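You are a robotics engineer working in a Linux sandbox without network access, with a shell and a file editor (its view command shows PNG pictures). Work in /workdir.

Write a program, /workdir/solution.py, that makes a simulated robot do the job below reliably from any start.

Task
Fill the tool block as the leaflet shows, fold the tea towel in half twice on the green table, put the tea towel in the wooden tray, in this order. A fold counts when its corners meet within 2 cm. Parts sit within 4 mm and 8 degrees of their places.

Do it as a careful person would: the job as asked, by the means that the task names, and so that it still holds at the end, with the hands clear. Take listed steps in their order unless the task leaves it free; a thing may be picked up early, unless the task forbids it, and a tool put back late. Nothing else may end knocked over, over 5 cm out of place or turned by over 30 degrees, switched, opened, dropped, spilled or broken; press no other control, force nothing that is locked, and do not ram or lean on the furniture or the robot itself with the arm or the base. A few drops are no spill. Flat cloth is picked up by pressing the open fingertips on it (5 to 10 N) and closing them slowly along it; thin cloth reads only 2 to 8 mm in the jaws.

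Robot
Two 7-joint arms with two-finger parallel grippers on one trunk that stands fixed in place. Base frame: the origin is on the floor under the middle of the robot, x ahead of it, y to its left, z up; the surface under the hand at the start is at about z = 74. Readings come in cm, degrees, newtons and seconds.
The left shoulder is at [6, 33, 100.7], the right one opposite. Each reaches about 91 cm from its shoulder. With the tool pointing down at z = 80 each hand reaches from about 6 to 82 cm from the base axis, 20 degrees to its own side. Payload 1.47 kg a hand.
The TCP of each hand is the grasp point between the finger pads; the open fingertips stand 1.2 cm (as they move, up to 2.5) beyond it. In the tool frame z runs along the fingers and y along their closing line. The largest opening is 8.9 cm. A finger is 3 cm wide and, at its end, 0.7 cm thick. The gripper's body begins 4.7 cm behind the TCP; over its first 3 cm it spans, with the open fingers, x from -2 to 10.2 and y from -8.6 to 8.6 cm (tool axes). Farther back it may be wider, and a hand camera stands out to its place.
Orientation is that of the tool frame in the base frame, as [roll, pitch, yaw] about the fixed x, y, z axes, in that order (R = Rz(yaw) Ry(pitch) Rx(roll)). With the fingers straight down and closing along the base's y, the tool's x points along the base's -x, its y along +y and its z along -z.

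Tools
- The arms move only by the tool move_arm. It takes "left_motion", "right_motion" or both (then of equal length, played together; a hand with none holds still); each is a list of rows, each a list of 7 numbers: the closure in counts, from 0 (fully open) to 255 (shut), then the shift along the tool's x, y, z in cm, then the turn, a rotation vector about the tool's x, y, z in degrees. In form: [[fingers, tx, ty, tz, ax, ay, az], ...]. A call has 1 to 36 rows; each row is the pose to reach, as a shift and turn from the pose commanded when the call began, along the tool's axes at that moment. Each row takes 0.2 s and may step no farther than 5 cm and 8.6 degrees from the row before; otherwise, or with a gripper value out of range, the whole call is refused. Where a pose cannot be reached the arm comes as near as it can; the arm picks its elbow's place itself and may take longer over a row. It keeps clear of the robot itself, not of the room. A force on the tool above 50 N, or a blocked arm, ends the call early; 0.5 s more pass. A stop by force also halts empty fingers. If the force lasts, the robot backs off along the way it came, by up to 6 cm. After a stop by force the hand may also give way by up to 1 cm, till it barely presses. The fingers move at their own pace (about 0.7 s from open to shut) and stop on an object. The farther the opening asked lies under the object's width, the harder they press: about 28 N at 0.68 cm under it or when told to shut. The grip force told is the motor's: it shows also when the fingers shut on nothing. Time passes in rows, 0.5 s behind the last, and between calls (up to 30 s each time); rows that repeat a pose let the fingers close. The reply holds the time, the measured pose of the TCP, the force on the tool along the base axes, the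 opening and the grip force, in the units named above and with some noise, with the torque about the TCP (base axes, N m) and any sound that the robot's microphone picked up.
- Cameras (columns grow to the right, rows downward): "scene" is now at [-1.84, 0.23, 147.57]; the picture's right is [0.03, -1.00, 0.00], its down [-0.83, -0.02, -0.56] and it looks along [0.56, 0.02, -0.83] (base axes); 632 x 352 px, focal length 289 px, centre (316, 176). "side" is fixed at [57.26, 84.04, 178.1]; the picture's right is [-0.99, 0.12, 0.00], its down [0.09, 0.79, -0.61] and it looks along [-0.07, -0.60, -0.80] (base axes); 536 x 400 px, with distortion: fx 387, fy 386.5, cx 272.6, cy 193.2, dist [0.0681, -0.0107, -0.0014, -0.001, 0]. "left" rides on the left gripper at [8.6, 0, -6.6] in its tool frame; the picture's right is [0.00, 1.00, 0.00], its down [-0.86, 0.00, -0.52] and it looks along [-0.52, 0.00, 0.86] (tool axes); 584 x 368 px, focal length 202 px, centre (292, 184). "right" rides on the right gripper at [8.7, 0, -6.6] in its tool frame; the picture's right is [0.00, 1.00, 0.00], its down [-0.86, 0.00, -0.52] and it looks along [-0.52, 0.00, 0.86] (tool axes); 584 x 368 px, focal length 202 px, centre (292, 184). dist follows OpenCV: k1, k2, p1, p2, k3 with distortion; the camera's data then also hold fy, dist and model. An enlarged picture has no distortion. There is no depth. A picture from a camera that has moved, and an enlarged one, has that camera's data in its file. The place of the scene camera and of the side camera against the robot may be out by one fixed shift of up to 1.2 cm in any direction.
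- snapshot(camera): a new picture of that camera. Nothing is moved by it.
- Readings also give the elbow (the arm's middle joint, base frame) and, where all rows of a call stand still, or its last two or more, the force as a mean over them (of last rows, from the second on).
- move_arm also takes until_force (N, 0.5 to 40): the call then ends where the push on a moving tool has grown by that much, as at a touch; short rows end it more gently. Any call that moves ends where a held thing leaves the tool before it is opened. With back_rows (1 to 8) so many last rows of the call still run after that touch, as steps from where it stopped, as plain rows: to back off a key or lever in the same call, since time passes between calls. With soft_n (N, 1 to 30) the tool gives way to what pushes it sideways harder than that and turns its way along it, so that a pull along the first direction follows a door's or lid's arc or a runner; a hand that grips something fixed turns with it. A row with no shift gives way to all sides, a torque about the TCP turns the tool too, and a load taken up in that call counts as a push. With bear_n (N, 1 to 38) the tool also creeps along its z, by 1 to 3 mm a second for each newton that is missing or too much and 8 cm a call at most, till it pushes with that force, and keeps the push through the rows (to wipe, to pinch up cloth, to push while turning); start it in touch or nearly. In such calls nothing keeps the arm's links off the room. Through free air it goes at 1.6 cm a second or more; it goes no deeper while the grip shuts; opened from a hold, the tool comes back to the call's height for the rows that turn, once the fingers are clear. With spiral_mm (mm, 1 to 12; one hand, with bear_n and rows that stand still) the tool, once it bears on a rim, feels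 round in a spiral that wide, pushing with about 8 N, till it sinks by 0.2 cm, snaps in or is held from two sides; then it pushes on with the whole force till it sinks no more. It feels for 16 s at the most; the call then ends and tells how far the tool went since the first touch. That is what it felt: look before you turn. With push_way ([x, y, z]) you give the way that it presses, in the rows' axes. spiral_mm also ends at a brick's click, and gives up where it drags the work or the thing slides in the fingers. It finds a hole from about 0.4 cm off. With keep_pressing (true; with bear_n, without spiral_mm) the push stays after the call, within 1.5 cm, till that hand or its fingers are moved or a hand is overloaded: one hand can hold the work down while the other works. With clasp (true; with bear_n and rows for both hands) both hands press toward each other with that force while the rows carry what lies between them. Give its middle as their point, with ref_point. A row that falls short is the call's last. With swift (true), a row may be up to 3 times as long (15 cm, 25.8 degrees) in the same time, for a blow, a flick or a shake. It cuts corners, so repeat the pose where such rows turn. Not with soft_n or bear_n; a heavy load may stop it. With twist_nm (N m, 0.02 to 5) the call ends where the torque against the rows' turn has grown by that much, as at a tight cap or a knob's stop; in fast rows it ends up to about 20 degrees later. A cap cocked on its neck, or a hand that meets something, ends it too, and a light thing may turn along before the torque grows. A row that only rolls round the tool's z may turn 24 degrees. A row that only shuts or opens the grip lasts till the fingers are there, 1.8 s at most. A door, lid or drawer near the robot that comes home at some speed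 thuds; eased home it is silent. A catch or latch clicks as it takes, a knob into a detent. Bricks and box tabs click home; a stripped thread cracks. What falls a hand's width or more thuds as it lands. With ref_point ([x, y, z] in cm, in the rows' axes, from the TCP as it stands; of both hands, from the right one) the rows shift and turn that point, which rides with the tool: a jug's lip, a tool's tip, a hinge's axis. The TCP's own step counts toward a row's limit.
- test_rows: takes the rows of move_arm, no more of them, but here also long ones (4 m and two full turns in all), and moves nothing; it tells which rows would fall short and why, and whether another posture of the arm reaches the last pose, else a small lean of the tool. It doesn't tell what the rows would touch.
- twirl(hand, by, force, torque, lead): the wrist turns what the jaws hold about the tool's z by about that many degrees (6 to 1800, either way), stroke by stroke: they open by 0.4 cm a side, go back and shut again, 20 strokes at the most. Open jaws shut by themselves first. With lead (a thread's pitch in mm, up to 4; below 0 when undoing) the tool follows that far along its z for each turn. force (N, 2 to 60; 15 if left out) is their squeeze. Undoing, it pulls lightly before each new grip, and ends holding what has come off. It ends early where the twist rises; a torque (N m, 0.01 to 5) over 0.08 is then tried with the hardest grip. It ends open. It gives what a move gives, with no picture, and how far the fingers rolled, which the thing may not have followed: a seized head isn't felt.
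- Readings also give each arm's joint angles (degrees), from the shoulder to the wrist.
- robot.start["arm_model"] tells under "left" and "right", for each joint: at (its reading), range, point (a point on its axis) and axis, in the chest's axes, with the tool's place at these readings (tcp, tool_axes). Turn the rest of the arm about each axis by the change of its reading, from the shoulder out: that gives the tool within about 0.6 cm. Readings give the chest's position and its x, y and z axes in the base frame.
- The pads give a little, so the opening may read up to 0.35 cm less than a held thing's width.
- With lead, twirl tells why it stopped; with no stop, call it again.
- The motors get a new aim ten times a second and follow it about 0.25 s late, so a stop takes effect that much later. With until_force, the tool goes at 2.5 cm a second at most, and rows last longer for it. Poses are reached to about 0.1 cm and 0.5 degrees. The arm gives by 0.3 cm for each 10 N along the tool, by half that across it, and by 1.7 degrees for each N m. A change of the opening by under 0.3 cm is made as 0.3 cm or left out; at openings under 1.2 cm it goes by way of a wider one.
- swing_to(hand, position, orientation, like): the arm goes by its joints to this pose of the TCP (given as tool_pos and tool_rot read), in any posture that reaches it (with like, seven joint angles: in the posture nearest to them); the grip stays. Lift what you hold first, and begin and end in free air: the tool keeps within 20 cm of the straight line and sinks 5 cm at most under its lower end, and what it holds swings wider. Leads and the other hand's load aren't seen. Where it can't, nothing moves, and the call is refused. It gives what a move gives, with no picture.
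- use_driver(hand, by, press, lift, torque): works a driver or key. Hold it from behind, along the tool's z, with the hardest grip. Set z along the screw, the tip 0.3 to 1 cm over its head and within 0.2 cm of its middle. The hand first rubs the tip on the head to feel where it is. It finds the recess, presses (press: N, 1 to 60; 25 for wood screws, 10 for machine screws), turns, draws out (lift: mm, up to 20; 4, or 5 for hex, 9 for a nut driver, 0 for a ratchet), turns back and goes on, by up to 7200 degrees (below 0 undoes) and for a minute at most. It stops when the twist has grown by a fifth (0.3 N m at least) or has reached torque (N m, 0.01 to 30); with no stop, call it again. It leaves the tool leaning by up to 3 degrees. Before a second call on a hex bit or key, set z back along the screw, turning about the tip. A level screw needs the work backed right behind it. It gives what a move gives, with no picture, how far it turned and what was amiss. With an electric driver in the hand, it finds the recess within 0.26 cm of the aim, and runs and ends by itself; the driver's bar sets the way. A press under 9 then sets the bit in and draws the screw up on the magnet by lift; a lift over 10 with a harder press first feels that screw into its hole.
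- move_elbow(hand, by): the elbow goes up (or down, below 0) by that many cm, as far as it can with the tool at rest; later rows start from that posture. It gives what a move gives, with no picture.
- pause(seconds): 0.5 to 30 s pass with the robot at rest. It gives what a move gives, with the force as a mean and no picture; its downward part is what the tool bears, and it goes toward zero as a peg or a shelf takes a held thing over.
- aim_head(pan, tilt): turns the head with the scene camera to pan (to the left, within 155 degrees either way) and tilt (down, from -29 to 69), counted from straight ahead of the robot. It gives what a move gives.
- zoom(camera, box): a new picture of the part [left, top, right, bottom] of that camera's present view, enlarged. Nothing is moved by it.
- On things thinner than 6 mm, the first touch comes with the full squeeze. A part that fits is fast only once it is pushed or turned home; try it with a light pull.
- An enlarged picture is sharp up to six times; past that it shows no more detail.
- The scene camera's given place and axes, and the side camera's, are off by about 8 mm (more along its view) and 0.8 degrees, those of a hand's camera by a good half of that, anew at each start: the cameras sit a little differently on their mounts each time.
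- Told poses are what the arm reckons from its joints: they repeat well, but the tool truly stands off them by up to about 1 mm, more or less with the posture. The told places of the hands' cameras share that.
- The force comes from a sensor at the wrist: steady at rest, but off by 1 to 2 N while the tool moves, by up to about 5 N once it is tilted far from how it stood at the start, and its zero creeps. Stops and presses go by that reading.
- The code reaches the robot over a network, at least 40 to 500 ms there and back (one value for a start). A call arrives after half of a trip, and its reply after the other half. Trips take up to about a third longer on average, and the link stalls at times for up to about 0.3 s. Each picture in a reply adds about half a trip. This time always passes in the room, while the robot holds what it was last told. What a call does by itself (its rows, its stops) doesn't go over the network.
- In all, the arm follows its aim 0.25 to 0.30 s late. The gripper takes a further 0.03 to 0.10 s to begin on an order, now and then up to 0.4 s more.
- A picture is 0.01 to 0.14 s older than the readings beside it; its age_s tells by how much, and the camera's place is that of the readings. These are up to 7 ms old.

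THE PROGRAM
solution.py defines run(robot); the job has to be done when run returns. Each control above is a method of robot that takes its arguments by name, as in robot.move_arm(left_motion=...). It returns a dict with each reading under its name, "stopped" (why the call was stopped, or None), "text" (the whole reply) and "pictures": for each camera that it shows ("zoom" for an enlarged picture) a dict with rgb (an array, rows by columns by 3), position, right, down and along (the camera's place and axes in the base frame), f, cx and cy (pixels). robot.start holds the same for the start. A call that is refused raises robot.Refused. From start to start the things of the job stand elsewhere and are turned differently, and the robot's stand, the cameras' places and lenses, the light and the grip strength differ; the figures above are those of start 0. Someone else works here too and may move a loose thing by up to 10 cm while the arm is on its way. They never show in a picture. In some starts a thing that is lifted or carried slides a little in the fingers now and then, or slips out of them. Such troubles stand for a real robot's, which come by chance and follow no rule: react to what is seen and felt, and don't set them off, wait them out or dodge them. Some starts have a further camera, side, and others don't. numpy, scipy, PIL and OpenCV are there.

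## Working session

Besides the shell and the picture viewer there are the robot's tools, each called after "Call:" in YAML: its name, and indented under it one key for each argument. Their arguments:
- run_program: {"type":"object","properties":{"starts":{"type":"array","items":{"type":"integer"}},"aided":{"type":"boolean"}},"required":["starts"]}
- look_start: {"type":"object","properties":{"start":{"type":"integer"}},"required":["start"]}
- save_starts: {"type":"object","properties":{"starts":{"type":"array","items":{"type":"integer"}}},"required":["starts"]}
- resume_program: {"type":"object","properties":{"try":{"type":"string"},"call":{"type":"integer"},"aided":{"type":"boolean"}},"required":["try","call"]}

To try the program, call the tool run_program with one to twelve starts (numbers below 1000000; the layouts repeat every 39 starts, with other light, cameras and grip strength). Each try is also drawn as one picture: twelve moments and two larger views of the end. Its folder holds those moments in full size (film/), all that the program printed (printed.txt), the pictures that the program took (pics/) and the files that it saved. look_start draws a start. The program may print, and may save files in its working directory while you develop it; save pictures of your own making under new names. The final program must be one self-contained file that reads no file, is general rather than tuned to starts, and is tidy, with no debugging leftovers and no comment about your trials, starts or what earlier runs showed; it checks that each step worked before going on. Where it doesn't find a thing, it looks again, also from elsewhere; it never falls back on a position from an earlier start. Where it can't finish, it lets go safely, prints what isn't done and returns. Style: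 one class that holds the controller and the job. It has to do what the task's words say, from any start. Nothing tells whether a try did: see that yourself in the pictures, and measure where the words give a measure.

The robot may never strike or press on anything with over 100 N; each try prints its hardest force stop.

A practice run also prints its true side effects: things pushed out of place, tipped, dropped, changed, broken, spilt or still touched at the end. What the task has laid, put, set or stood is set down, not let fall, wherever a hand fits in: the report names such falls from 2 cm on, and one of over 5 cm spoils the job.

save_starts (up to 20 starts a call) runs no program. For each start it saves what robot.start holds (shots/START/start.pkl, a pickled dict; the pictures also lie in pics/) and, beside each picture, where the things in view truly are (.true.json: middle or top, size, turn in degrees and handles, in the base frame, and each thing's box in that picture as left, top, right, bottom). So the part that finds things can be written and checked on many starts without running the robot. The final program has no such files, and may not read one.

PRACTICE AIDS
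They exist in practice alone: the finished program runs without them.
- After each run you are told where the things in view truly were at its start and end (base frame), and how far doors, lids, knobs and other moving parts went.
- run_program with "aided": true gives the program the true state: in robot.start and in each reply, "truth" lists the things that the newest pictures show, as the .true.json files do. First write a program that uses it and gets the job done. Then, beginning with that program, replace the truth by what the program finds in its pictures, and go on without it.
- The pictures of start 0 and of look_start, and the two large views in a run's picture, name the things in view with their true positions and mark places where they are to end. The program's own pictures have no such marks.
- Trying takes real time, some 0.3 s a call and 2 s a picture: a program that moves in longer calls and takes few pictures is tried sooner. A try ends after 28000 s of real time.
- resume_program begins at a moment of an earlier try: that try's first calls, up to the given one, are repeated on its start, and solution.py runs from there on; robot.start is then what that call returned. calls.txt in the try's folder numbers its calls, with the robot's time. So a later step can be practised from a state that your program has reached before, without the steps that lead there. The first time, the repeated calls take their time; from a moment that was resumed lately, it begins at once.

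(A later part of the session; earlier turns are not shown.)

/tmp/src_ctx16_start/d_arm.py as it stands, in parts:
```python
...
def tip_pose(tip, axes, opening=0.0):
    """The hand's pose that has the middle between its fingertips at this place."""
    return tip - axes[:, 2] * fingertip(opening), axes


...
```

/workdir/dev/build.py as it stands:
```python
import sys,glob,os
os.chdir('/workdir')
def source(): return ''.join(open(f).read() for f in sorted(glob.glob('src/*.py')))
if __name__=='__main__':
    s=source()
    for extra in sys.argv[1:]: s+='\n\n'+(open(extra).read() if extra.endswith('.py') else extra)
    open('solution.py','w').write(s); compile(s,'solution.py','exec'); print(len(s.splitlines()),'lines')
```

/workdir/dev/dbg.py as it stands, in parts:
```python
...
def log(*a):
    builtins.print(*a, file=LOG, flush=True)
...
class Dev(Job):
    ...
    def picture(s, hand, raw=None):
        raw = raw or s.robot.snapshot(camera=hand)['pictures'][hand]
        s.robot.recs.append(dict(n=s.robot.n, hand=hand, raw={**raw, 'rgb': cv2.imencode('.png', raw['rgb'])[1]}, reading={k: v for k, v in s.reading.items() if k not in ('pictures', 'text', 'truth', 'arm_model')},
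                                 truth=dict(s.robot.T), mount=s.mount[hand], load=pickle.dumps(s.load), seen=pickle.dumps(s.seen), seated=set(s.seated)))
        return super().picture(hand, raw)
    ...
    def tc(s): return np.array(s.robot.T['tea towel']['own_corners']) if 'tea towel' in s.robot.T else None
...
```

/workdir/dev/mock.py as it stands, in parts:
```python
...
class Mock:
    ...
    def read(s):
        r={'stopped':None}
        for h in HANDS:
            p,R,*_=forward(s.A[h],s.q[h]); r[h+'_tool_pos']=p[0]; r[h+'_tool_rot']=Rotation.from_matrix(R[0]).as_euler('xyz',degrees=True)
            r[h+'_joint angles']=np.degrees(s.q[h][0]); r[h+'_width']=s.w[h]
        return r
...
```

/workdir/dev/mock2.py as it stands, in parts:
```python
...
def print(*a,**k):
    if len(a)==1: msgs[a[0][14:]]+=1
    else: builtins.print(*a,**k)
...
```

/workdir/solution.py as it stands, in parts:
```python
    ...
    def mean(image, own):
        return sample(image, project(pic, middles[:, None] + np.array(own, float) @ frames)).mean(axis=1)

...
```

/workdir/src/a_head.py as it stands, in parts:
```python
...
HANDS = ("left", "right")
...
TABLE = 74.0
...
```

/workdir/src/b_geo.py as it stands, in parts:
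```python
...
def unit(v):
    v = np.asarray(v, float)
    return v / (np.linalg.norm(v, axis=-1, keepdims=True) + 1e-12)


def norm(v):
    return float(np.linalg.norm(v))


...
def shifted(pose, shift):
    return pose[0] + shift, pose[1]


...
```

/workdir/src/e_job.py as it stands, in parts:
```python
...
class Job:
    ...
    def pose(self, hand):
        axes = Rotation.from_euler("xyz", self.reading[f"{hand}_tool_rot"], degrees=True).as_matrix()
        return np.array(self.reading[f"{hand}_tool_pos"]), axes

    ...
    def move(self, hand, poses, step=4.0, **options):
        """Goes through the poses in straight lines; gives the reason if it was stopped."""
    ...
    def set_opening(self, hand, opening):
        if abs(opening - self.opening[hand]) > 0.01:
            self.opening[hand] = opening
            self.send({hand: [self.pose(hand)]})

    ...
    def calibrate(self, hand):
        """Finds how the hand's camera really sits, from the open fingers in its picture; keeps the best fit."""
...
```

View /workdir/runs/117_start31342/film.png

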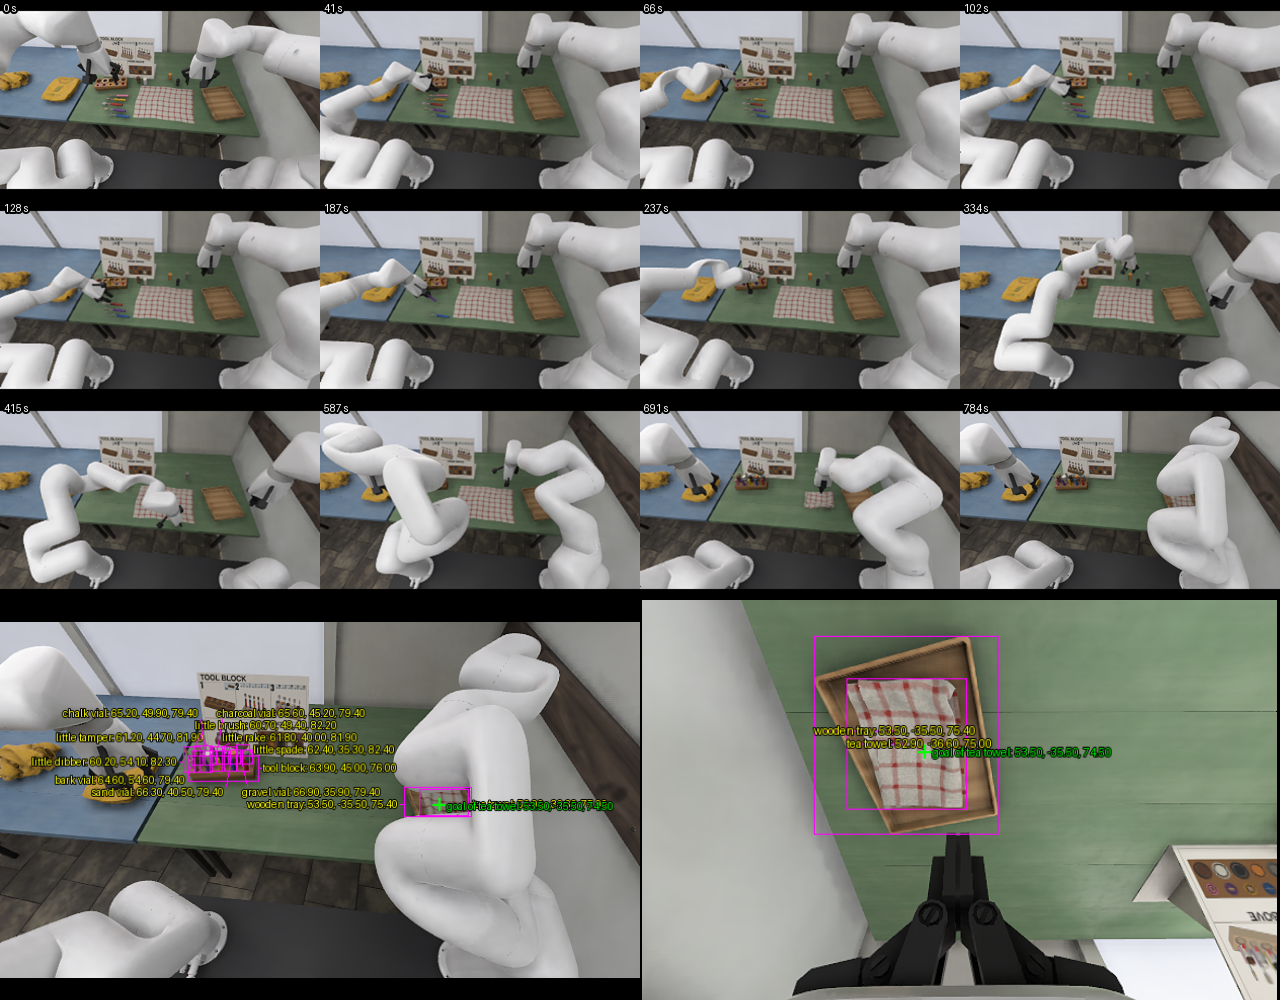

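```bash
cd /workdir && head -30 dev/exp_pp.py; echo ------; head -30 dev/exp_w.py; echo -----; cat dev/exp_t2.py; echo -----; sed -n 753,990p src/e_job.py
```

```text
def PINCHMAP(s, combos):
    first = True
    for inset, bite in combos:
        t = s.tc() * (1, 1, 0) + TABLE * Z
        leftward = unit(t[2] - t[1]); inward = np.cross(Z, leftward); edges = {}
        for hand, c in (('right', t[1]), ('left', t[2])):
            side = s.arms[hand].side
            e = edges[hand] = cloth_edge(side, c - side * leftward * inset + inward * (bite - 4), inward, 0)
        downs = {h: pinch_pose(e, e.opening) for h, e in edges.items()}
        for h, d in downs.items():
            s.opening[h] = edges[h].opening
            if first: s.travel(h, shifted(d, 8 * Z), [d])
        first = False
        s.glide({h: [shifted(d, 3 * Z)] for h, d in downs.items()}, 2.0)
        sunk = s.press_on(downs, PINCH_PRESS)
        openings = np.r_[np.arange(edges["right"].opening - 0.4, 0, -0.4), 0, 0, 0]
        s.opening.update(dict.fromkeys(edges, openings))
        s.send({h: [shifted(pinch_pose(e, o), sunk[h]) for o in openings] for h, e in edges.items()}, bear_n=PINCH_PRESS)
        s.glide({h: [tip_pose(e.spot - inward * 1.2 + 0.8 * Z, e.axes)] for h, e in edges.items()}, 1.0)
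        for h in ('right', 'left'): s.picture(h)
        u = s.tc(); F = np.array([leftward, -inward, Z]).T
        log('PP', inset, bite, s.width('right'), s.width('left'), ((u[1] - t[1]) @ F).round(1), ((u[2] - t[2]) @ F).round(1), 'len', round(norm(t[2] - t[1]), 1), round(norm(t[1] - t[0]), 1))
        s.opening.update(dict.fromkeys(HANDS, np.linspace(1.5, 5.5, 5)))
        s.send({h: [s.pose(h)] * 5 for h in HANDS})
        s.glide({h: [shifted(s.pose(h), 4 * Z)] * 2 for h in HANDS}, 2.0)
def pp(s):
    k = int(s.robot.T['tea towel']['centre'][0] * 10); combos = list(product((5.0, 5.33, 5.67, 6.0, 6.33, 6.67), (3.5, 4.0, 4.5)))
    np.random.default_rng(k).shuffle(combos); PINCHMAP(s, combos)
Dev.put_towel_away = pp
------
def pinch_pose(edge, opening):
    gap = max(opening, 1.2)
    tilt = np.clip(np.arcsin(edge.step / (gap + 0.7)), -0.26, 0.26)
    tip = edge.spot - edge.inward * gap / 2 + Z * (gap / 2 + 0.7) * np.sin(tilt)
    return tip_pose(tip, turn(np.cross(edge.inward, Z), np.degrees(tilt)) @ edge.axes, gap)
class Dev(Dev):
    def pinch(s, edges, *a):
        if len(edges) == 2 and not s.failures['towel']: edges['left'].step, edges['right'].step = 0.1, 0.2
        super().pinch(edges, *a)
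-----
def MAIN(s):
    for h in HANDS: s.calibrate(h)
    for h in HANDS: s.note_furniture(s.picture(h, s.robot.start['pictures'][h]), h)
    t = s.robot.T; tb = t['green table_top']['top']; B = t['tool block']; W = t['wooden tray_top']
    s.remember('near edge', tb[0] - 39, .1); s.remember('right edge', tb[1] - 59, .1); s.remember('block', np.array([*B['centre'][:2], B['yaw'], 0]), 1)
    if 'tray' not in s.seen: s.remember('tray', np.array([*W['top'][:2], W['yaw'] + 90]), 100)
    if 'towel' not in s.seen: s.remember('towel', np.array([*t['tea towel']['centre'][:2], 90]), 100)
    s.put_towel_away()
-----

    # ------------------------------------------------------------------------------------ the towel

    def look_at_towel(self):
        """The corners of the towel, seen from above it; the tray is noted on the way."""
        self.park("left")
        for back, aside, height in ((4, 0, 27), (4, 0, 32), (8, -10, 35), (-2, 10, 35)):
            x, y = self.where("towel")[:2] + (-back, aside)
            pic = self.look_from("right", np.clip(x, 33, 58), np.clip(y, self.where("right edge") + 25, 15), height, 0)
            self.note_tray(pic)

            def allowed(points):
                return self.open_table(points, 0, ("block", "leaflet")) & self.before_leaflet(pic, points)

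            self.remember("towel", *find_towel(pic, allowed), moved=True)
            in_tray = within_footprint(self.where("tray"), TRAY_SIZE, self.where("towel"))
            corners = towel_corners(pic, allowed, 1.3 if in_tray else 0.3)
            if corners is not None:
                return corners
        raise RuntimeError("the towel isn't in sight")

    def check_towel(self, corners):
        if not towel_lies_at(self.picture("right"), corners, 1.5 + 0.3 * self.failures["towel"]):
            raise RuntimeError("the towel isn't where it was seen")

    def press_on(self, poses, force):
        """Presses the fingertips on the towel at these poses; gives how far they sank beyond them."""
        self.glide({hand: [shifted(pose, 0.6 * Z)] for hand, pose in poses.items()}, 0.5, until_force=8)
        if max(self.pose(hand)[0][2] - pose[0][2] for hand, pose in poses.items()) > 1.2:
            raise RuntimeError("something is in the way of the fingers")
        self.send({hand: [self.pose(hand)] * 7 for hand in poses}, bear_n=force)
        sunk = {hand: self.pose(hand)[0] - pose[0] for hand, pose in poses.items()}
        if max(abs(shift[2]) for shift in sunk.values()) > 0.7:
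            raise RuntimeError("the fingertips don't rest on the towel")
        return sunk

    def pinch(self, edges, onward, corners):
        """Pinches all layers of the towel at an edge for each hand, in postures that can go onward."""
        downs = {hand: pinch_pose(edge, edge.opening) for hand, edge in edges.items()}
        for hand, down in downs.items():
            self.opening[hand] = edges[hand].opening
            self.travel(hand, shifted(down, 8 * Z), [down, *onward[hand]])
        self.check_towel(corners)
        sunk = self.press_on(downs, PINCH_PRESS)
        openings = np.r_[np.arange(edges["right"].opening - 0.4, 0, -0.4), 0, 0, 0]
        self.opening.update(dict.fromkeys(edges, openings))
        if self.send({hand: [shifted(pinch_pose(edge, opening), sunk[hand]) for opening in openings]
                      for hand, edge in edges.items()}, bear_n=PINCH_PRESS):
            self.send({hand: [self.pose(hand)] * 3 for hand in edges})
        if min(map(self.width, edges)) < 0.1:
            raise RuntimeError("the fingers took no cloth")

    def holds_ridge(self, hand, edge):
        """Whether the fingers hold a ridge instead of the towel's edge, which then lies flat beyond them."""
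        pic, (position, axes) = self.picture(hand), self.pose(hand)
        beyond = position + np.linspace((2, 0, fingertip(0)), (3.5, 0, fingertip(0)), 6) @ axes.T - 1.2 * edge.inward
        return sample(colour_map(pic, "green"), project(pic, beyond)).mean() < 0.7

    def draw(self, ways, step=1.5):
        """Moves the pinched towel, which has to stay in the fingers."""
        stopped = self.glide(ways, step)
        if stopped or min(map(self.width, ways)) < 0.1:
            raise RuntimeError(f"the towel didn't come along ({stopped or 'the fingers are empty'})")

    def release_cloth(self, hands, inward=None, drop=0.0, farthest=0.0):
        """Opens the fingers slowly, strokes the turned-up edge flat along inward, and lifts the hands."""
        self.opening.update({hand: np.maximum(np.linspace(1.5, RELEASE, 5), self.width(hand)) for hand in hands})
        self.send({hand: [self.pose(hand)] * 5 for hand in hands})
        if inward is not None:
            bodies = self.obstacles("right", ["other arm"])[1:]
            for reach, tilt in STROKES:
                ways = {hand: stroke_way(self.pose(hand), inward, min(reach, farthest), drop, tilt) for hand in hands}
                if all(hand_clearance(way, RELEASE, bodies) > -0.3 for way in ways.values()):
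                    break
            self.glide(ways, 0.7)
        self.lift_off(hands)

    def lift_off(self, hands):
        for _ in range(3):
            ways = {hand: [shifted(self.pose(hand), max(TABLE + 12 - self.pose(hand)[0][2], 1) * Z)] for hand in hands}
            if not self.glide(ways, 3.0):
                return

    def slide_towel(self, poses, corners):
        """The right hand presses its open fingertips on the towel and slides it through these poses on the table."""
        self.opening["right"] = opening = FULL_OPENING - 0.5
        way = [tip_pose(place(pose, 0.2 * Z), hand_axes(pose[2] - 90), opening) for pose in poses]
        self.travel("right", shifted(way[0], 8 * Z), way)
        self.check_towel(corners)
        sunk = self.press_on({"right": way[0]}, 8)["right"]
        self.glide({"right": [shifted(pose, sunk) for pose in way[1:]]}, 1.2, bear_n=8)
        self.lift_off(["right"])

    def pull_for(self, corners):
        """How far the open towel is drawn away from the robot and the table's edge before it is folded."""
        near = corners[:, 0].min()
        return max(2.0, 30 - near, self.where("near edge") + 3.5 - near)

    def lack_of_room(self, corners, folds):
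        """By how much the tray is in the way of the towel's right edge, once that is drawn off the table's edge."""
        near_right, far_right, _, near_left = corners
        leftward, pull = unit(near_left - near_right), 0 if folds else self.pull_for(corners)
        rim = outline_of(tray_corners(self.where("tray")), 0) - near_right
        along, gap = rim @ np.cross(leftward, Z), rim @ -leftward
        return np.max(0.8 - gap, where=(along > 0) & (along < norm(far_right - near_right) + pull), initial=0)

    def draw_aside(self, corners, folds):
        """Slides the towel away from the tray by its left end."""
        near_right, _, far_left, near_left = corners
        leftward = unit(near_left - near_right)
        spots = [(near_left + far_left) / 2 + way * leftward for way in (-3, self.lack_of_room(corners, folds) - 2)]
        self.slide_towel([(*spot[:2], heading(leftward) - 90) for spot in spots], corners)

    def fold_lengthwise(self, corners):
        """Both hands draw the towel a little off the table's edge and lay its far edge on the near one."""
        near_right, far_right, far_left, near_left = corners
        leftward = unit(far_left + near_left - far_right - near_right)
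        inward, half = np.cross(Z, leftward), TOWEL_SIZE / 2
        middle = (far_left + far_right) / 2 + inward * half[1]
        edges, ways, pull = {}, {}, self.pull_for(corners)
        for hand in ("right", "left"):
            side = self.arms[hand].side
            line = middle + side * leftward * (half[0] - INSET)
            edge = edges[hand] = cloth_edge(side, line - inward * half[1], inward, 0)
            start = edge.spot - inward * (pull + 0.5)
            end = line + inward * (half[1] - edge.bite - pull + 0.95 - 0.15 * side) - (0.65 - 0.15 * side) * leftward
            ways[hand] = [tip_pose(start + 0.8 * Z, edge.axes), *fold_way(start, end, 10, 1.2, edge.axes)]
        self.pinch(edges, {hand: [*way, shifted(way[-1], 7 * inward)] for hand, way in ways.items()}, corners)
        if self.failures["ridge"] < 3 and any(self.holds_ridge(hand, edge) for hand, edge in edges.items()):
            self.failures["ridge"] += 1
            self.draw({hand: [tip_pose(edge.spot - 0.5 * inward + Z, edge.axes)] for hand, edge in edges.items()})
            self.release_cloth(HANDS, -inward, 0.3, 4)
            raise RuntimeError("the fingers took a ridge of cloth, not the edge")
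        self.draw({hand: way[:1] for hand, way in ways.items()}, 1.0)
        self.draw({hand: way[1:] for hand, way in ways.items()})
        self.release_cloth(HANDS, inward, 0.3, 7)
        self.remember("towel", np.r_[(middle + inward * (half[1] / 2 - pull))[:2], heading(leftward)], 1, True)

    def fold_across(self, corners):
        """The right hand lays the left end of the once folded towel on its right end."""
        near_right, _, _, near_left = corners
        inward = unit(near_right - near_left)
        away = np.cross(Z, inward)
        edge = cloth_edge(-1, near_left + INSET * away, inward, 1)
        end = near_right + (INSET - 0.1) * away - (edge.bite - 0.7) * inward
        way = fold_way(edge.spot - 0.5 * inward, end, 15, 2.0, edge.axes)
        stroked = stroke_way(way[-1], inward, 5.2, 0.5, 0)[-1]
        self.pinch({"right": edge}, {"right": [*way, stroked, shifted(stroked, 8 * Z)]}, corners)
        self.draw({"right": way})
        self.release_cloth(["right"], inward, 0.5, 5.2)
        self.spine = heading(-inward)
        self.remember("towel", np.r_[(corners.mean(axis=0) + 10 * inward)[:2], heading(inward)], 1, True)

    def move_tray(self, change):
        """The right hand takes the tray by a long wall and slides it, changing its pose by so much."""
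        def way(tray):
            poses = np.linspace(tray, tray + change, 9)
            return [tip_pose(place(pose, TRAY_GRIP), hand_axes(pose[2]), TRAY_WALL) for pose in poses]

        self.opening["right"] = opening = TRAY_WALL + 1.8
        tray = self.tray_pose()
        self.travel("right", shifted(way(tray)[0], 10 * Z), way(tray))
        self.note_tray(self.picture("right"))
        if norm(way(self.tray_pose())[0][0] - way(tray)[0][0]) > 2:
            raise RuntimeError("the tray isn't where it was seen")
        tray = self.tray_pose()
        grip, *onward = way(tray)
        self.go("right", [shifted(grip, 2.5 * Z)], 3.0)
        self.go("right", [grip], 0.5, until_force=8)
        self.set_opening("right", 0.0)
        if abs(self.width("right") - TRAY_WALL) > 0.45:
            raise RuntimeError("the fingers missed the tray's wall")
        stopped = self.glide({"right": onward}, 1.0)
        position, axes = self.pose("right")
        spin = wrap(heading(-axes[:, 0]) - tray[2])
        reached = np.r_[(position - turn(Z, tray[2] + spin) @ TRAY_GRIP)[:2], tray[2] + spin]
        self.tray_moved += reached - tray
        self.remember("tray", reached, 100, True)
        self.set_opening("right", opening)
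        self.lift_off(["right"])
        if stopped:
            raise RuntimeError(f"the tray didn't come along ({stopped})")

    def tray_pose(self):
        """The tray's pose, with its y toward the long wall that faces left or, once it is turned, the robot."""
        x, y, yaw = self.where("tray")
        return np.array([x, y, wrap(yaw - 45, 180) + 45])

    def bring_to_berth(self, corners, pose, berth):
        """Slides the folded towel from its pose to its berth, turning it where it has room for that."""
        beside = berth + 3.5 * Y
        clear = pose + Y * max(beside[1] - pose[1], 0)
        self.slide_towel([pose, clear, (clear + beside) / 2, beside, berth], corners)
        self.spine = berth[2]
        self.remember("towel", berth, 1, True)

    def lay_in_tray(self, corners):
        """The next step toward the towel in the tray: the towel is drawn in by its second fold, which holds all
        layers together. For that it is slid to the tray's left, and the tray is turned endwise to it."""
        pose, length = folded_pose(corners, self.spine)
        self.spine, tray = pose[2], self.tray_pose()
        station = np.array([tray[0], max(tray[1], self.where("right edge") + 19), 90])
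        berth = station + (0, BERTH + 0.5 * min(self.failures["towel"], 4), -180)
        if not within_footprint(tray, TRAY_SIZE, outline_of(corners, -1)).any():
            if not is_near(pose, berth, (2.0, 1.3, 7)):
                return self.bring_to_berth(corners, pose, berth)
            if not is_near(tray, station, (1, 1.5, 5)):
                return self.move_tray(station - tray)
        middle = place(pose, X * length / 2)
        middle[2] += TRAY_FLOOR * within_footprint(tray, TRAY_SIZE, middle)
        edge = cloth_edge(1, middle, turn(Z, pose[2]) @ -X, 2)
        self.pinch({"right": edge}, {"right": tray_way(edge, corners, tray)}, corners)
        self.draw({"right": tray_way(edge, corners, tray)[:2]})
        self.note_tray(self.picture("right"))
        self.draw({"right": tray_way(edge, corners, self.tray_pose())[2:]})
        self.release_cloth(["right"])
        self.remember("towel", self.where("tray"), 1, True)

    def put_towel_away(self):
        """Folds the towel twice and lays it in the tray, choosing each step by how the towel lies."""
        for _ in range(20):
            try:
                corners, slack = self.look_at_towel(), 0.5 * self.failures["towel"]
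                folds = folds_of(corners, 2.2 + slack)
                if within_footprint(self.where("tray"), TRAY_SIZE, corners, 1.0).all():
                    if is_near(self.tray_moved, 0, (1.5, 1.5, 5)):
                        return
                    self.move_tray(-self.tray_moved)
                elif folds is None:
                    raise RuntimeError("the towel lies askew")
                elif folds < 2 and self.lack_of_room(corners, folds) > 0.5 + slack:
                    self.draw_aside(corners, folds)
                else:
                    (self.fold_lengthwise, self.fold_across, self.lay_in_tray)[folds](corners)
            except self.troubles as trouble:
                print(f"Trying again: {trouble}.")
                self.failures["towel"] += 1
                low = [hand for hand in HANDS if self.pose(hand)[0][2] < TABLE + 10]
```

```bash
cd /workdir && grep -il "pat\b\|PAT(\|flatten\|smooth" dev/*.py; grep -n -i "def .*\(pat\|smooth\|flat\)" dev/*.py | head; tail -32 runs/117_start31349/calls.txt | awk '{printf "%s:%s ", $1,$4}'; echo; ls runs/117_start31349/pics | grep png | tail -14; grep -n "def stroke_way" -A14 src/d_arm.py; grep -n "def cloth_edge" -A14 src/d_arm.py;  grep -n "def tray_way" -A16 src/d_arm.py; grep -n "^STROKES" src/a_head.py
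```

```text
dev/exp_towel.py
dev/dbg.py:42:    def send(s, paths, **o):
dev/exp_f.py:19:    def spy(paths, **o):
dev/exp_g.py:17:    def spy(paths, **o):
dev/exp_t3.py:7:    def send(s, paths, **o):
dev/exp_towel.py:49:def fold1(s, drop, sweep, pat, e=4, w=5, short=4, inset=2.2, slide=0):
dev/exp_u.py:7:    def send(s, paths, **o):
326:move_arm 327:move_arm 328:move_arm 329:move_arm 330:move_arm 331:snapshot 332:move_arm 333:snapshot 334:move_arm 335:move_arm 336:move_arm 337:move_arm 338:snapshot 339:move_arm 340:move_arm 341:move_arm 342:move_arm 343:move_arm 344:snapshot 345:move_arm 346:swing_to 347:move_arm 348:snapshot 349:move_arm 350:move_arm 351:move_arm 352:move_arm 353:move_arm 354:move_arm 355:move_arm 356:move_arm 357:snapshot 
326_right.png
327_left.png
337_right.png
341_right.png
352_right.png
355_right.png
365_right.png
370_right.png
379_right.png
381_right.png
387_right.png
393_right.png
397_right.png
407_right.png
202:def stroke_way(pose, inward, reach, drop, tilt):
203-    """The way on which the open fingers stroke a turned-up edge flat, the leading one raised by a tilt."""
204-    start = pose[0] + pose[1][:, 2] * fingertip(RELEASE) - drop * Z
205-    raised, axes = start + Z * (RELEASE / 2 + 0.7) * np.sin(np.radians(tilt)), turn(np.cross(inward, Z), tilt) @ pose[1]
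206-    return [tip_pose(start + 0.5 * inward, pose[1], RELEASE),
207-            *(tip_pose(raised + way * inward, axes, RELEASE) for way in (2.5, reach))]
208-
209-
210-def folded_pose(corners, spine):
211-    """The twice folded towel's pose, with its x toward the second fold (which faces about spine), and its length."""
212-    along = max((corners[1] + corners[2] - corners[0] - corners[3]) / 2,
213-                (corners[2] + corners[3] - corners[0] - corners[1]) / 2, key=norm)
214-    return np.r_[corners.mean(axis=0)[:2], spine + wrap(heading(along) - spine, 180)], norm(along)
215-
216-
189:def cloth_edge(side, point, inward, folds):
190-    """An edge for the arm of this side to pinch: the inner fingertip's spot, the hand's axes and its opening."""
191-    bite, step = PINCHES[folds].bite, PINCHES[folds].step
192-    return Record(spot=point + bite * inward, inward=inward, axes=hand_axes(heading(inward) - 90 * side),
193-                  bite=bite, step=step, opening=bite + 1.5)
194-
195-
196-def fold_way(start, end, height, drop, axes):
197-    """The arch on which pinched cloth is laid over from start to end, both on the table."""
198-    arch = ((0.05, 3), (0.25, 0.75 * height), (0.5, height), (0.72, 0.8 * height), (0.92, drop + 2), (1, drop))
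199-    return [tip_pose(start + (end - start) * share + up * Z, axes) for share, up in arch]
200-
201-
202-def stroke_way(pose, inward, reach, drop, tilt):
203-    """The way on which the open fingers stroke a turned-up edge flat, the leading one raised by a tilt."""
217:def tray_way(edge, corners, tray):
218-    """The way on which the folded towel is drawn by its second fold over the rim and into the tray."""
219-    onward = turn(Z, tray[2]) @ -X
220-    spin = turn(Z, heading(onward) - heading(-edge.inward))
221-    end = place(tray, (0, 0, 0)) + spin @ (edge.spot - corners.mean(axis=0)) + 0.2 * onward
222-    return [tip_pose(edge.spot + (end - edge.spot) * share + up * Z, spin @ edge.axes) for share, up in CROSSING]
223-
224-
225-def free_routes(start, goal, width, bodies, load=None):
226-    """Ways between two poses, low and short ones first.
227-
228-    They keep the hand well clear of the bodies, except on its way straight up and straight down.
229-    """
230-    def room(*poses):
231-        return hand_clearance(poses, width, bodies, load)
232-
233-    leaving, arriving = (min(0.3, room(pose) - 0.15) for pose in (start, goal))
63:STROKES = ((7, 0), (7, 15), (7, 30), (6.3, 30), (5.5, 30), (4, 30))
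```

```bash
cd /workdir && cat > /tmp/pat.py <<'E'
def MAIN(s):
    for h in HANDS: s.calibrate(h)
    s.picture('right')
    def rep(tag):
        s.picture('right'); t = s.tc()
        log(tag, (t - t[0]).round(1).tolist(), f'MAX {max(norm(a - b) for a in t for b in t):.2f}', 'top', s.robot.T['tea towel'].get('top_z'))
        return t
    t = rep('start'); home = s.pose('right')
    mid = np.array(s.robot.T['tea towel']['centre']); u = unit((t[3] - mid) * (1, 1, 0))
    W = s.robot.T['wooden tray_top']; log(W, s.robot.T['tea towel'])
    s.set_opening('right', 0.0)
    for back, force in ((3.5, 4), (1.2, 4), (1.2, 9)):
        tip = (t[3] - back * u) * (1, 1, 0) + (TABLE + 1.0) * Z
        down = tip_pose(tip, home[1])
        s.move('right', [shifted(down, 6 * Z), shifted(down, 1.5 * Z)], 3.0)
        s.picture('right')
        s.move('right', [shifted(down, -0.8 * Z)], 0.3, until_force=force)
        s.robot.pause(seconds=1.5)
        s.move('right', [shifted(down, 4 * Z)], 0.7)
        s.move('right', [home], 4.0)
        t = rep(f'pat {back} {force}')
E
python dev/build.py dev/dbg.py /tmp/pat.py
```

```text
2308 lines
```

Call:
resume_program:
  try: "runs/117_start31349"
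  call: 357
  aided: true

```text
start 31349: the program crashed; ended at 696 s after 0 calls; force stops 0; side effects: none; picture: runs/118_start31349/film.png
truly, at the start (base frame, cm): tool block middle [67.3, 25.0, 76.0], turned -100.0 degrees; little spade middle [45.8, 22.3, 74.7], turned -177.0 degrees; little rake middle [35.5, 27.0, 74.7], turned 173.0 degrees; little tamper middle [50.5, 25.9, 74.7], turned 176.0 degrees; little brush middle [40.5, 26.9, 74.7], turned -178.0 degrees; little dibber middle [54.2, 23.8, 74.7], turned -179.0 degrees; gravel vial middle [47.9, 10.0, 77.0], turned -83.0 degrees; sand vial middle [85.4, -16.3, 77.0], turned 151.0 degrees; charcoal vial middle [75.9, -24.9, 77.0], turned 176.0 degrees; chalk vial middle [67.6, -4.9, 77.0], turned 145.0 degrees; bark vial middle [67.0, -10.9, 77.0], turned -115.0 degrees; tea towel middle [49.7, -13.4, 74.1], its own corners [[34.9, -33.8, 74.1], [63.0, -34.1, 74.1], [63.9, 6.2, 74.1], [35.7, 6.4, 74.1]], 100% lying open; green table top [71.5, -10.0, 74.0], turned 90.0 degrees; wooden tray top [50.5, -49.0, 74.5], turned 104.0 degrees; wooden tray middle [50.5, -49.0, 75.4], turned -76.0 degrees; tool block leaflet middle [92.3, 13.8, 87.3], turned -96.0 degrees
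truly, at the end (base frame, cm): tool block middle [67.4, 25.0, 76.0], turned -100.0 degrees; little spade middle [71.5, 33.8, 82.4], turned 81.0 degrees; little rake middle [70.7, 29.1, 81.9], turned 80.0 degrees; little tamper middle [69.9, 24.5, 81.9], turned 80.0 degrees; little brush middle [69.1, 19.9, 82.2], turned 80.0 degrees; little dibber middle [68.3, 15.3, 82.3], turned 81.0 degrees; gravel vial middle [67.2, 34.6, 79.4], turned -64.0 degrees; sand vial middle [66.5, 29.9, 79.4], turned -177.0 degrees; charcoal vial middle [65.6, 25.2, 79.4], turned -146.0 degrees; chalk vial middle [64.9, 20.7, 79.4], turned 166.0 degrees; bark vial middle [64.1, 16.0, 79.4], turned -89.0 degrees; tea towel middle [48.8, -49.5, 75.0], its own corners [[58.5, -55.6, 74.6], [58.2, -55.4, 74.8], [59.4, -55.7, 75.0], [58.3, -54.7, 76.1]], 28% lying open; green table top [71.5, -10.0, 74.0], turned 90.0 degrees; wooden tray top [49.5, -48.8, 74.5], turned 101.0 degrees; wooden tray middle [49.5, -48.8, 75.4], turned -79.0 degrees; folded yellow t-shirt middle [56.5, 66.8, 77.1], turned -89.0 degrees
Traceback (most recent call last):
  File "solution.py", line 2278, in run
    job = Dev(Spy(robot)); t0 = time.time()
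  File "solution.py", line 1131, in __init__
    self.lens = {hand: (robot.start["pictures"][hand]["position"] - self.pose(hand)[0]) @ self.pose(hand)[1]
                        ~~~~~~~~~~~~~~~~~~~~~~~^^^^^^
KeyError: 'left'
```

```bash
cd /workdir && cat >> /tmp/pat.py <<'E'
_run = run
def run(robot):
    for h in HANDS:
        if h not in robot.start['pictures']: robot.start['pictures'][h] = robot.snapshot(camera=h)['pictures'][h]
    _run(robot)
E
python dev/build.py dev/dbg.py /tmp/pat.py
```

```text
2313 lines
```

Call:
resume_program:
  try: "runs/117_start31349"
  call: 357
  aided: true

```text
start 31349: the program ran to its end; ended at 740 s after 29 calls; force stops 0; side effects: none; picture: runs/119_start31349/film.png
truly, at the start (base frame, cm): tool block middle [67.3, 25.0, 76.0], turned -100.0 degrees; little spade middle [45.8, 22.3, 74.7], turned -177.0 degrees; little rake middle [35.5, 27.0, 74.7], turned 173.0 degrees; little tamper middle [50.5, 25.9, 74.7], turned 176.0 degrees; little brush middle [40.5, 26.9, 74.7], turned -178.0 degrees; little dibber middle [54.2, 23.8, 74.7], turned -179.0 degrees; gravel vial middle [47.9, 10.0, 77.0], turned -83.0 degrees; sand vial middle [85.4, -16.3, 77.0], turned 151.0 degrees; charcoal vial middle [75.9, -24.9, 77.0], turned 176.0 degrees; chalk vial middle [67.6, -4.9, 77.0], turned 145.0 degrees; bark vial middle [67.0, -10.9, 77.0], turned -115.0 degrees; tea towel middle [49.7, -13.4, 74.1], its own corners [[34.9, -33.8, 74.1], [63.0, -34.1, 74.1], [63.9, 6.2, 74.1], [35.7, 6.4, 74.1]], 100% lying open; green table top [71.5, -10.0, 74.0], turned 90.0 degrees; wooden tray top [50.5, -49.0, 74.5], turned 104.0 degrees; wooden tray middle [50.5, -49.0, 75.4], turned -76.0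 degrees; tool block leaflet middle [92.3, 13.8, 87.3], turned -96.0 degrees
truly, at the end (base frame, cm): tool block middle [67.4, 25.0, 76.0], turned -100.0 degrees; little spade middle [71.5, 33.8, 82.4], turned 81.0 degrees; little rake middle [70.7, 29.1, 81.9], turned 80.0 degrees; little tamper middle [69.9, 24.5, 81.9], turned 80.0 degrees; little brush middle [69.1, 19.9, 82.2], turned 80.0 degrees; little dibber middle [68.3, 15.3, 82.3], turned 81.0 degrees; gravel vial middle [67.2, 34.6, 79.4], turned -64.0 degrees; sand vial middle [66.5, 29.9, 79.4], turned -177.0 degrees; charcoal vial middle [65.6, 25.2, 79.4], turned -146.0 degrees; chalk vial middle [64.9, 20.7, 79.4], turned 166.0 degrees; bark vial middle [64.1, 16.0, 79.4], turned -89.0 degrees; tea towel middle [48.9, -49.5, 75.0], its own corners [[58.6, -55.7, 74.6], [58.3, -55.4, 74.8], [59.6, -55.8, 75.0], [58.6, -54.7, 75.9]], 28% lying open; green table top [71.5, -10.0, 74.0], turned 90.0 degrees; wooden tray top [49.5, -48.8, 74.5], turned 101.0 degrees; wooden tray middle [49.5, -48.8, 75.4], turned -79.0 degrees; folded yellow t-shirt middle [56.5, 66.8, 77.1], turned -89.0 degrees
```

```bash
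cd /workdir && cat runs/119_start31349/log.txt; ls runs/119_start31349/pics | grep png
```

```text
start [[0.0, 0.0, 0.0], [-0.3, 0.2, 0.2], [0.9, -0.1, 0.4], [-0.2, 0.9, 1.5]] MAX 1.85 top 77.2
{'name': 'wooden tray', 'top': [49.5, -48.8, 74.5], 'size': [18.4, 24.4], 'yaw': 101.0} {'name': 'tea towel', 'centre': [48.8, -49.5, 75.0], 'corners': [[39.6, -43.4, 75.7], [39.7, -57.1, 76.4], [59.4, -55.7, 75.0], [58.9, -41.8, 74.8]], 'top_z': 77.2, 'own_corners': [[58.5, -55.6, 74.6], [58.2, -55.4, 74.8], [59.4, -55.7, 75.0], [58.3, -54.7, 76.1]], 'lies_open': 0.28}
pat 3.5 4 [[0.0, 0.0, 0.0], [-0.2, 0.2, 0.2], [1.0, -0.2, 0.4], [-0.1, 0.9, 1.5]] MAX 1.91 top 77.2
pat 1.2 4 [[0.0, 0.0, 0.0], [-0.3, 0.2, 0.2], [0.9, -0.2, 0.4], [-0.1, 0.9, 1.4]] MAX 1.79 top 77.2
pat 1.2 9 [[0.0, 0.0, 0.0], [-0.3, 0.3, 0.2], [1.0, -0.1, 0.4], [0.0, 1.0, 1.3]] MAX 1.74 top 77.2
[28 p10 t739] END real 87 cpu 1
409_right.png
410_left.png
412_zoom.png
414_zoom.png
415_right.png
416_right.png
419_right.png
424_right.png
426_right.png
431_right.png
433_right.png
439_right.png
```

```bash
cd /workdir && python dev/build.py && cmp solution.py /tmp/solution_117.py && cat > /tmp/bias.py <<'E'
import numpy as np
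np.set_printoptions(precision=2,suppress=True,linewidth=200)
D="""55.9 -48.7 65.8 -54.6 74.6 65.7 -54.2 74.8 66.5 -54.9 74.9 65.5 -54.3 76.0
43.9 -40.0 54.6 -44.6 74.6 54.3 -44.3 74.8 55.0 -44.9 74.9 54.1 -44.9 75.8
54.7 -43.0 62.2 -51.8 74.6 62.2 -51.3 74.8 62.3 -52.5 74.8 61.8 -51.8 75.5
62.2 -52.9 67.9 -63.0 74.6 67.9 -62.5 74.8 68.1 -63.7 74.9 67.6 -62.4 76.1
52.9 -36.6 62.7 -42.4 74.6 62.2 -42.4 74.8 63.1 -42.9 75.9 62.3 -42.8 75.9
40.1 -56.7 46.2 -66.7 74.6 46.1 -66.3 74.8 46.3 -67.3 74.9 45.4 -66.6 75.8
45.6 -34.0 53.4 -42.5 74.6 53.3 -42.3 74.8 54.0 -42.9 75.0 53.6 -41.8 75.9
48.8 -49.5 58.5 -55.6 74.6 58.2 -55.4 74.8 59.4 -55.7 75.0 58.3 -54.7 76.1
55.5 -45.3 64.2 -53.2 74.6 63.9 -53.1 74.8 64.7 -53.4 74.9 63.3 -52.9 76.0
54.3 -52.0 65.2 -55.9 74.6 64.9 -55.9 74.8 65.8 -56.2 74.9 64.8 -56.3 75.7
48.5 -39.0 54.5 -48.8 74.6 54.2 -48.7 74.7 54.5 -49.5 74.9 53.5 -49.1 75.6
47.7 -49.1 53.1 -59.3 74.6 52.9 -59.0 74.8 53.0 -60.2 74.9 52.3 -59.6 75.4"""
M=[]
for l in D.split('\n'):
    v=np.array(l.split(),float); t=v[2:].reshape(4,3); d=t[0,:2]-v[:2]; a=np.arctan2(d[1],d[0])+np.radians(126)
    F=np.array([[np.cos(a),-np.sin(a),0],[np.sin(a),np.cos(a),0],[0,0,1]]); r=(t-t[0])@F; M.append(r)
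    P={(i,j):np.linalg.norm(t[i]-t[j]) for i in range(4) for j in range(i)}; k=max(P,key=P.get)
    print(r[1],r[2],r[3],k,round(P[k],2),'flat',round(max(np.linalg.norm((a-b)[:2]) for a in t for b in t),2))
print(np.mean(M,0)[1:],np.std(M,0)[1:],sep='\n')
E
python /tmp/bias.py
```

```text
2156 lines
[0.41 0.06 0.2 ] [-0.36 -0.67  0.3 ] [0.33 0.27 1.4 ] (3, 2) 1.6 flat 1.17
[0.36 0.23 0.2 ] [-0.38 -0.32  0.3 ] [-0.18  0.55  1.2 ] (3, 0) 1.33 flat 0.92
[0.49 0.12 0.2 ] [-0.66 -0.26  0.2 ] [-0.09  0.39  0.9 ] (2, 1) 1.2 flat 1.2
[0.45 0.21 0.2 ] [-0.55 -0.47  0.3 ] [0.42 0.52 1.5 ] (3, 2) 1.84 flat 1.39
[0.05 0.5  0.2 ] [-0.54 -0.35  1.3 ] [-0.36  0.44  1.3 ] (2, 1) 1.51 flat 1.03
[0.33 0.25 0.2 ] [-0.52 -0.32  0.3 ] [-0.22  0.78  1.2 ] (3, 2) 1.45 flat 1.14
[0.18 0.14 0.2 ] [-0.27 -0.67  0.4 ] [ 0.73 -0.06  1.3 ] (3, 0) 1.49 flat 1.17
[0.22 0.29 0.2 ] [-0.16 -0.89  0.4 ] [0.91 0.14 1.5 ] (3, 2) 1.85 flat 1.49
[0.07 0.31 0.2 ] [-0.14 -0.52  0.3 ] [0.2  0.93 1.4 ] (3, 2) 1.85 flat 1.49
[0.08 0.29 0.2 ] [-0.46 -0.49  0.3 ] [-0.27  0.5   1.1 ] (3, 2) 1.28 flat 1.0
[-0.02  0.32  0.1 ] [-0.65 -0.27  0.3 ] [-0.66  0.81  1.  ] (3, 0) 1.45 flat 1.08
[0.18 0.31 0.2 ] [-0.85 -0.31  0.3 ] [-0.62  0.59  0.8 ] (2, 1) 1.21 flat 1.2
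[[ 0.23  0.25  0.19]
 [-0.46 -0.46  0.39]
 [ 0.01  0.49  1.22]]
[[0.16 0.11 0.03]
 [0.2  0.19 0.28]
 [0.48 0.27 0.22]]
```

```bash
cd /workdir && cat > dev/bias.py <<'E'
import sys,glob,re,numpy as np
np.set_printoptions(precision=2,suppress=True,linewidth=200)
for r in sys.argv[1:]:
    M=[];N=[];F=[];mx=[];first=[]
    for d in sorted(glob.glob(f'runs/{r}_*')):
        try: L=open(d+'/log.txt').read().split('\n')
        except OSError: continue
        vec=lambda l:[np.array(v.split(),float) for v in re.findall(r'\[([^\]]*)\]',l.split('miss')[1].split('MAX')[0])]
        two=[l for l in L if 'MAX' in l and 'miss' in l]; one=[l for l in L if 'folds 1' in l and 'miss' in l]
        if two: M.append(vec(two[-1])); N.append(vec(two[0])); mx.append(float(re.search(r'MAX (\S+)',two[-1])[1])); first.append(float(re.search(r'MAX (\S+)',two[0])[1]))
        if one: F.append(vec(one[0]))
    if M: print(r,len(M),'f1',np.mean(F,0).ravel(),'\n  f2 ',np.mean(N,0).ravel(),np.sort(first),'\n  end',np.mean(M,0).ravel(),np.sort(mx),'\n  sd ',np.std(M,0).ravel())
E
python dev/bias.py 105 106 107 108 109 111 112 113 114; for r in 107 108 109 113 114; do f=$(ls -d runs/${r}_* | head -1); grep -h "end = line\|end = near_right\|^PINCHES" $f/solution.py | cut -c1-130; done
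```

```text
105 1 f1 [nan] 
  f2  [ 0.41  0.28  0.2  -0.43 -0.68  0.3   0.22  0.49  1.3 ] [1.67] 
  end [ 0.41  0.28  0.2  -0.43 -0.68  0.3   0.22  0.49  1.3 ] [1.67] 
  sd  [0. 0. 0. 0. 0. 0. 0. 0. 0.]
106 1 f1 [nan] 
  f2  [ 0.41  0.28  0.2  -0.43 -0.68  0.3   0.22  0.49  1.3 ] [1.67] 
  end [ 0.41  0.28  0.2  -0.43 -0.68  0.3   0.22  0.49  1.3 ] [1.67] 
  sd  [0. 0. 0. 0. 0. 0. 0. 0. 0.]
107 1 f1 [nan] 
  f2  [ 0.41  0.28  0.2  -0.43 -0.68  0.3   0.22  0.49  1.3 ] [1.67] 
  end [ 0.41  0.28  0.2  -0.43 -0.68  0.3   0.22  0.49  1.3 ] [1.67] 
  sd  [0. 0. 0. 0. 0. 0. 0. 0. 0.]
108 12 f1 [ 0.27  0.29  0.74 -0.57 -0.25  0.43] 
  f2  [ 0.22  0.27  0.19 -0.35 -1.07  0.27  0.01 -0.11  1.33] [1.3  1.31 1.41 1.44 1.54 1.57 1.58 1.64 1.66 1.72 1.79 2.53] 
  end [ 0.29  0.2   0.2  -0.35 -0.44  0.27 -0.22  0.57  1.12] [1.15 1.16 1.21 1.24 1.3  1.42 1.44 1.47 1.48 1.51 1.61 3.  ] 
  sd  [0.1  0.1  0.   0.56 0.57 0.08 0.46 0.16 0.12]
109 6 f1 [ 0.28  0.32  0.7  -0.53 -0.3   0.55] 
  f2  [ 0.22  0.29  0.2  -0.45 -1.    0.3  -0.08 -0.07  1.27] [1.17 1.39 1.57 1.6  1.72 1.73] 
  end [ 0.18  0.19  0.18 -0.62 -0.44  0.27 -0.47  0.49  0.93] [0.99 1.07 1.3  1.37 1.45 1.53] 
  sd  [0.2  0.07 0.04 0.18 0.2  0.07 0.25 0.34 0.24]
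PINCHES = (Record(bite=4.0, step=0.0), Record(bite=4.0, step=0.21), Record(bite=3.0, step=0.42))
            end = line + inward * (half[1] - edge.bite - pull + 0.95 - 0.15 * side) - (0.65 - 0.15 * side) * leftward
        end = near_right + (INSET - 0.1) * away - (edge.bite - 0.75) * inward
PINCHES = (Record(bite=4.0, step=0.0), Record(bite=4.0, step=0.21), Record(bite=2.3, step=0.42))
            end = line + inward * (half[1] - edge.bite - pull + 0.95 - 0.15 * side) - (0.65 - 0.15 * side) * leftward
        end = near_right + (INSET - 0.1) * away - (edge.bite - 0.7) * inward
PINCHES = (Record(bite=4.0, step=0.0), Record(bite=4.0, step=0.21), Record(bite=2.3, step=0.42))
            end = line + inward * (half[1] - edge.bite - pull + 0.95 - 0.15 * side) - (0.65 - 0.15 * side) * leftward
        end = near_right + (INSET - 0.1) * away - (edge.bite - 0.7) * inward
PINCHES = (Record(bite=4.0, step=0.0), Record(bite=4.0, step=0.21), Record(bite=2.3, step=0.42))
            end = line + inward * (half[1] - edge.bite - pull + 0.95 - 0.15 * side) - (0.65 - 0.15 * side) * leftward
        end = near_right + (INSET - 0.1) * away - (edge.bite - 0.7) * inward
PINCHES = (Record(bite=4.0, step=0.0), Record(bite=4.0, step=0.21), Record(bite=2.3, step=0.42))
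            end = line + inward * (half[1] - edge.bite - pull + 0.95 - 0.15 * side) - (0.65 - 0.15 * side) * leftward
        end = near_right + (INSET - 0.1) * away - (edge.bite - 0.7) * inward
numpy/_core/fromnumeric.py:3860: RuntimeWarning: Mean of empty slice.
  return _methods._mean(a, axis=axis, dtype=dtype,
numpy/_core/_methods.py:144: RuntimeWarning: invalid value encountered in scalar divide
  ret = ret.dtype.type(ret / rcount)
```

```bash
cd /workdir && cmp solution.py runs/117_start31327/solution.py && echo "identical to the version run in batch 117" && diff /tmp/solution_115.py solution.py; grep -nE "open\(|truth|pickle|imread|imwrite|np\.load|start[0-9]|TODO" solution.py; grep -c "^class " solution.py; grep -n "^class \|^import\|^from" solution.py; awk 'length>120' solution.py | wc -l
```

```text
identical to the version run in batch 117
1140a1141
>         self.asides = Counter()  # how often a part has been set aside
1224,1225c1225,1226
<     def obstacles(self, hand, without=()):
<         """What this hand has to keep clear of."""
---
>     def obstacles(self, hand, without=(), room=0.1):
>         """What this hand has to keep clear of, with so much room round the loose parts."""
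1246c1247
<                 bodies += part_solids(colour, foot, frame_along(axis), 0.1)
---
>                 bodies += part_solids(colour, foot, frame_along(axis), room)
1569,1570c1570,1571
<         bodies = self.obstacles("left", [load.colour, "other arm"])
<         for aside in (0, 180) if load.colour in FLAT_HEADS else (0, -10, 10, -20, 20, 180):
---
>         bodies = self.obstacles("left", [load.colour, "other arm"], 0.6)
>         for aside in (0, 180) if kind is TOOL else (0, -10, 10, -20, 20, 180):
1654,1656c1655,1658
<         near = [colour for colour in known if colour not in due
<                 and any(norm(self.where(colour)[0] - self.where(other)[0]) < 12 for other in due)]
<         for aside, colours in ((False, due), (True, due + near)):
---
>         places = [self.where(colour)[0] for colour in due] + [self.seat(colour) - 10 * X for colour in due]
>         gaps = {colour: min((norm(self.where(colour)[0] - p) for p in places), default=np.inf) for colour in known}
>         near = [colour for colour in sorted(known, key=gaps.get) if colour not in due and gaps[colour] < 12]
>         for aside, colours in ((False, due), (True, sorted(due + near, key=lambda colour: self.asides[colour]))):
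1797a1800
>         self.asides[self.load[hand].colour] += 1
1
7:from collections import Counter
8:from functools import lru_cache, partial
9:from itertools import compress, cycle, islice, product
10:from types import SimpleNamespace as Record
12:import cv2
13:import numpy as np
14:from scipy import ndimage
15:from scipy.optimize import least_squares
16:from scipy.spatial.transform import Rotation
1121:class Job:
0
```

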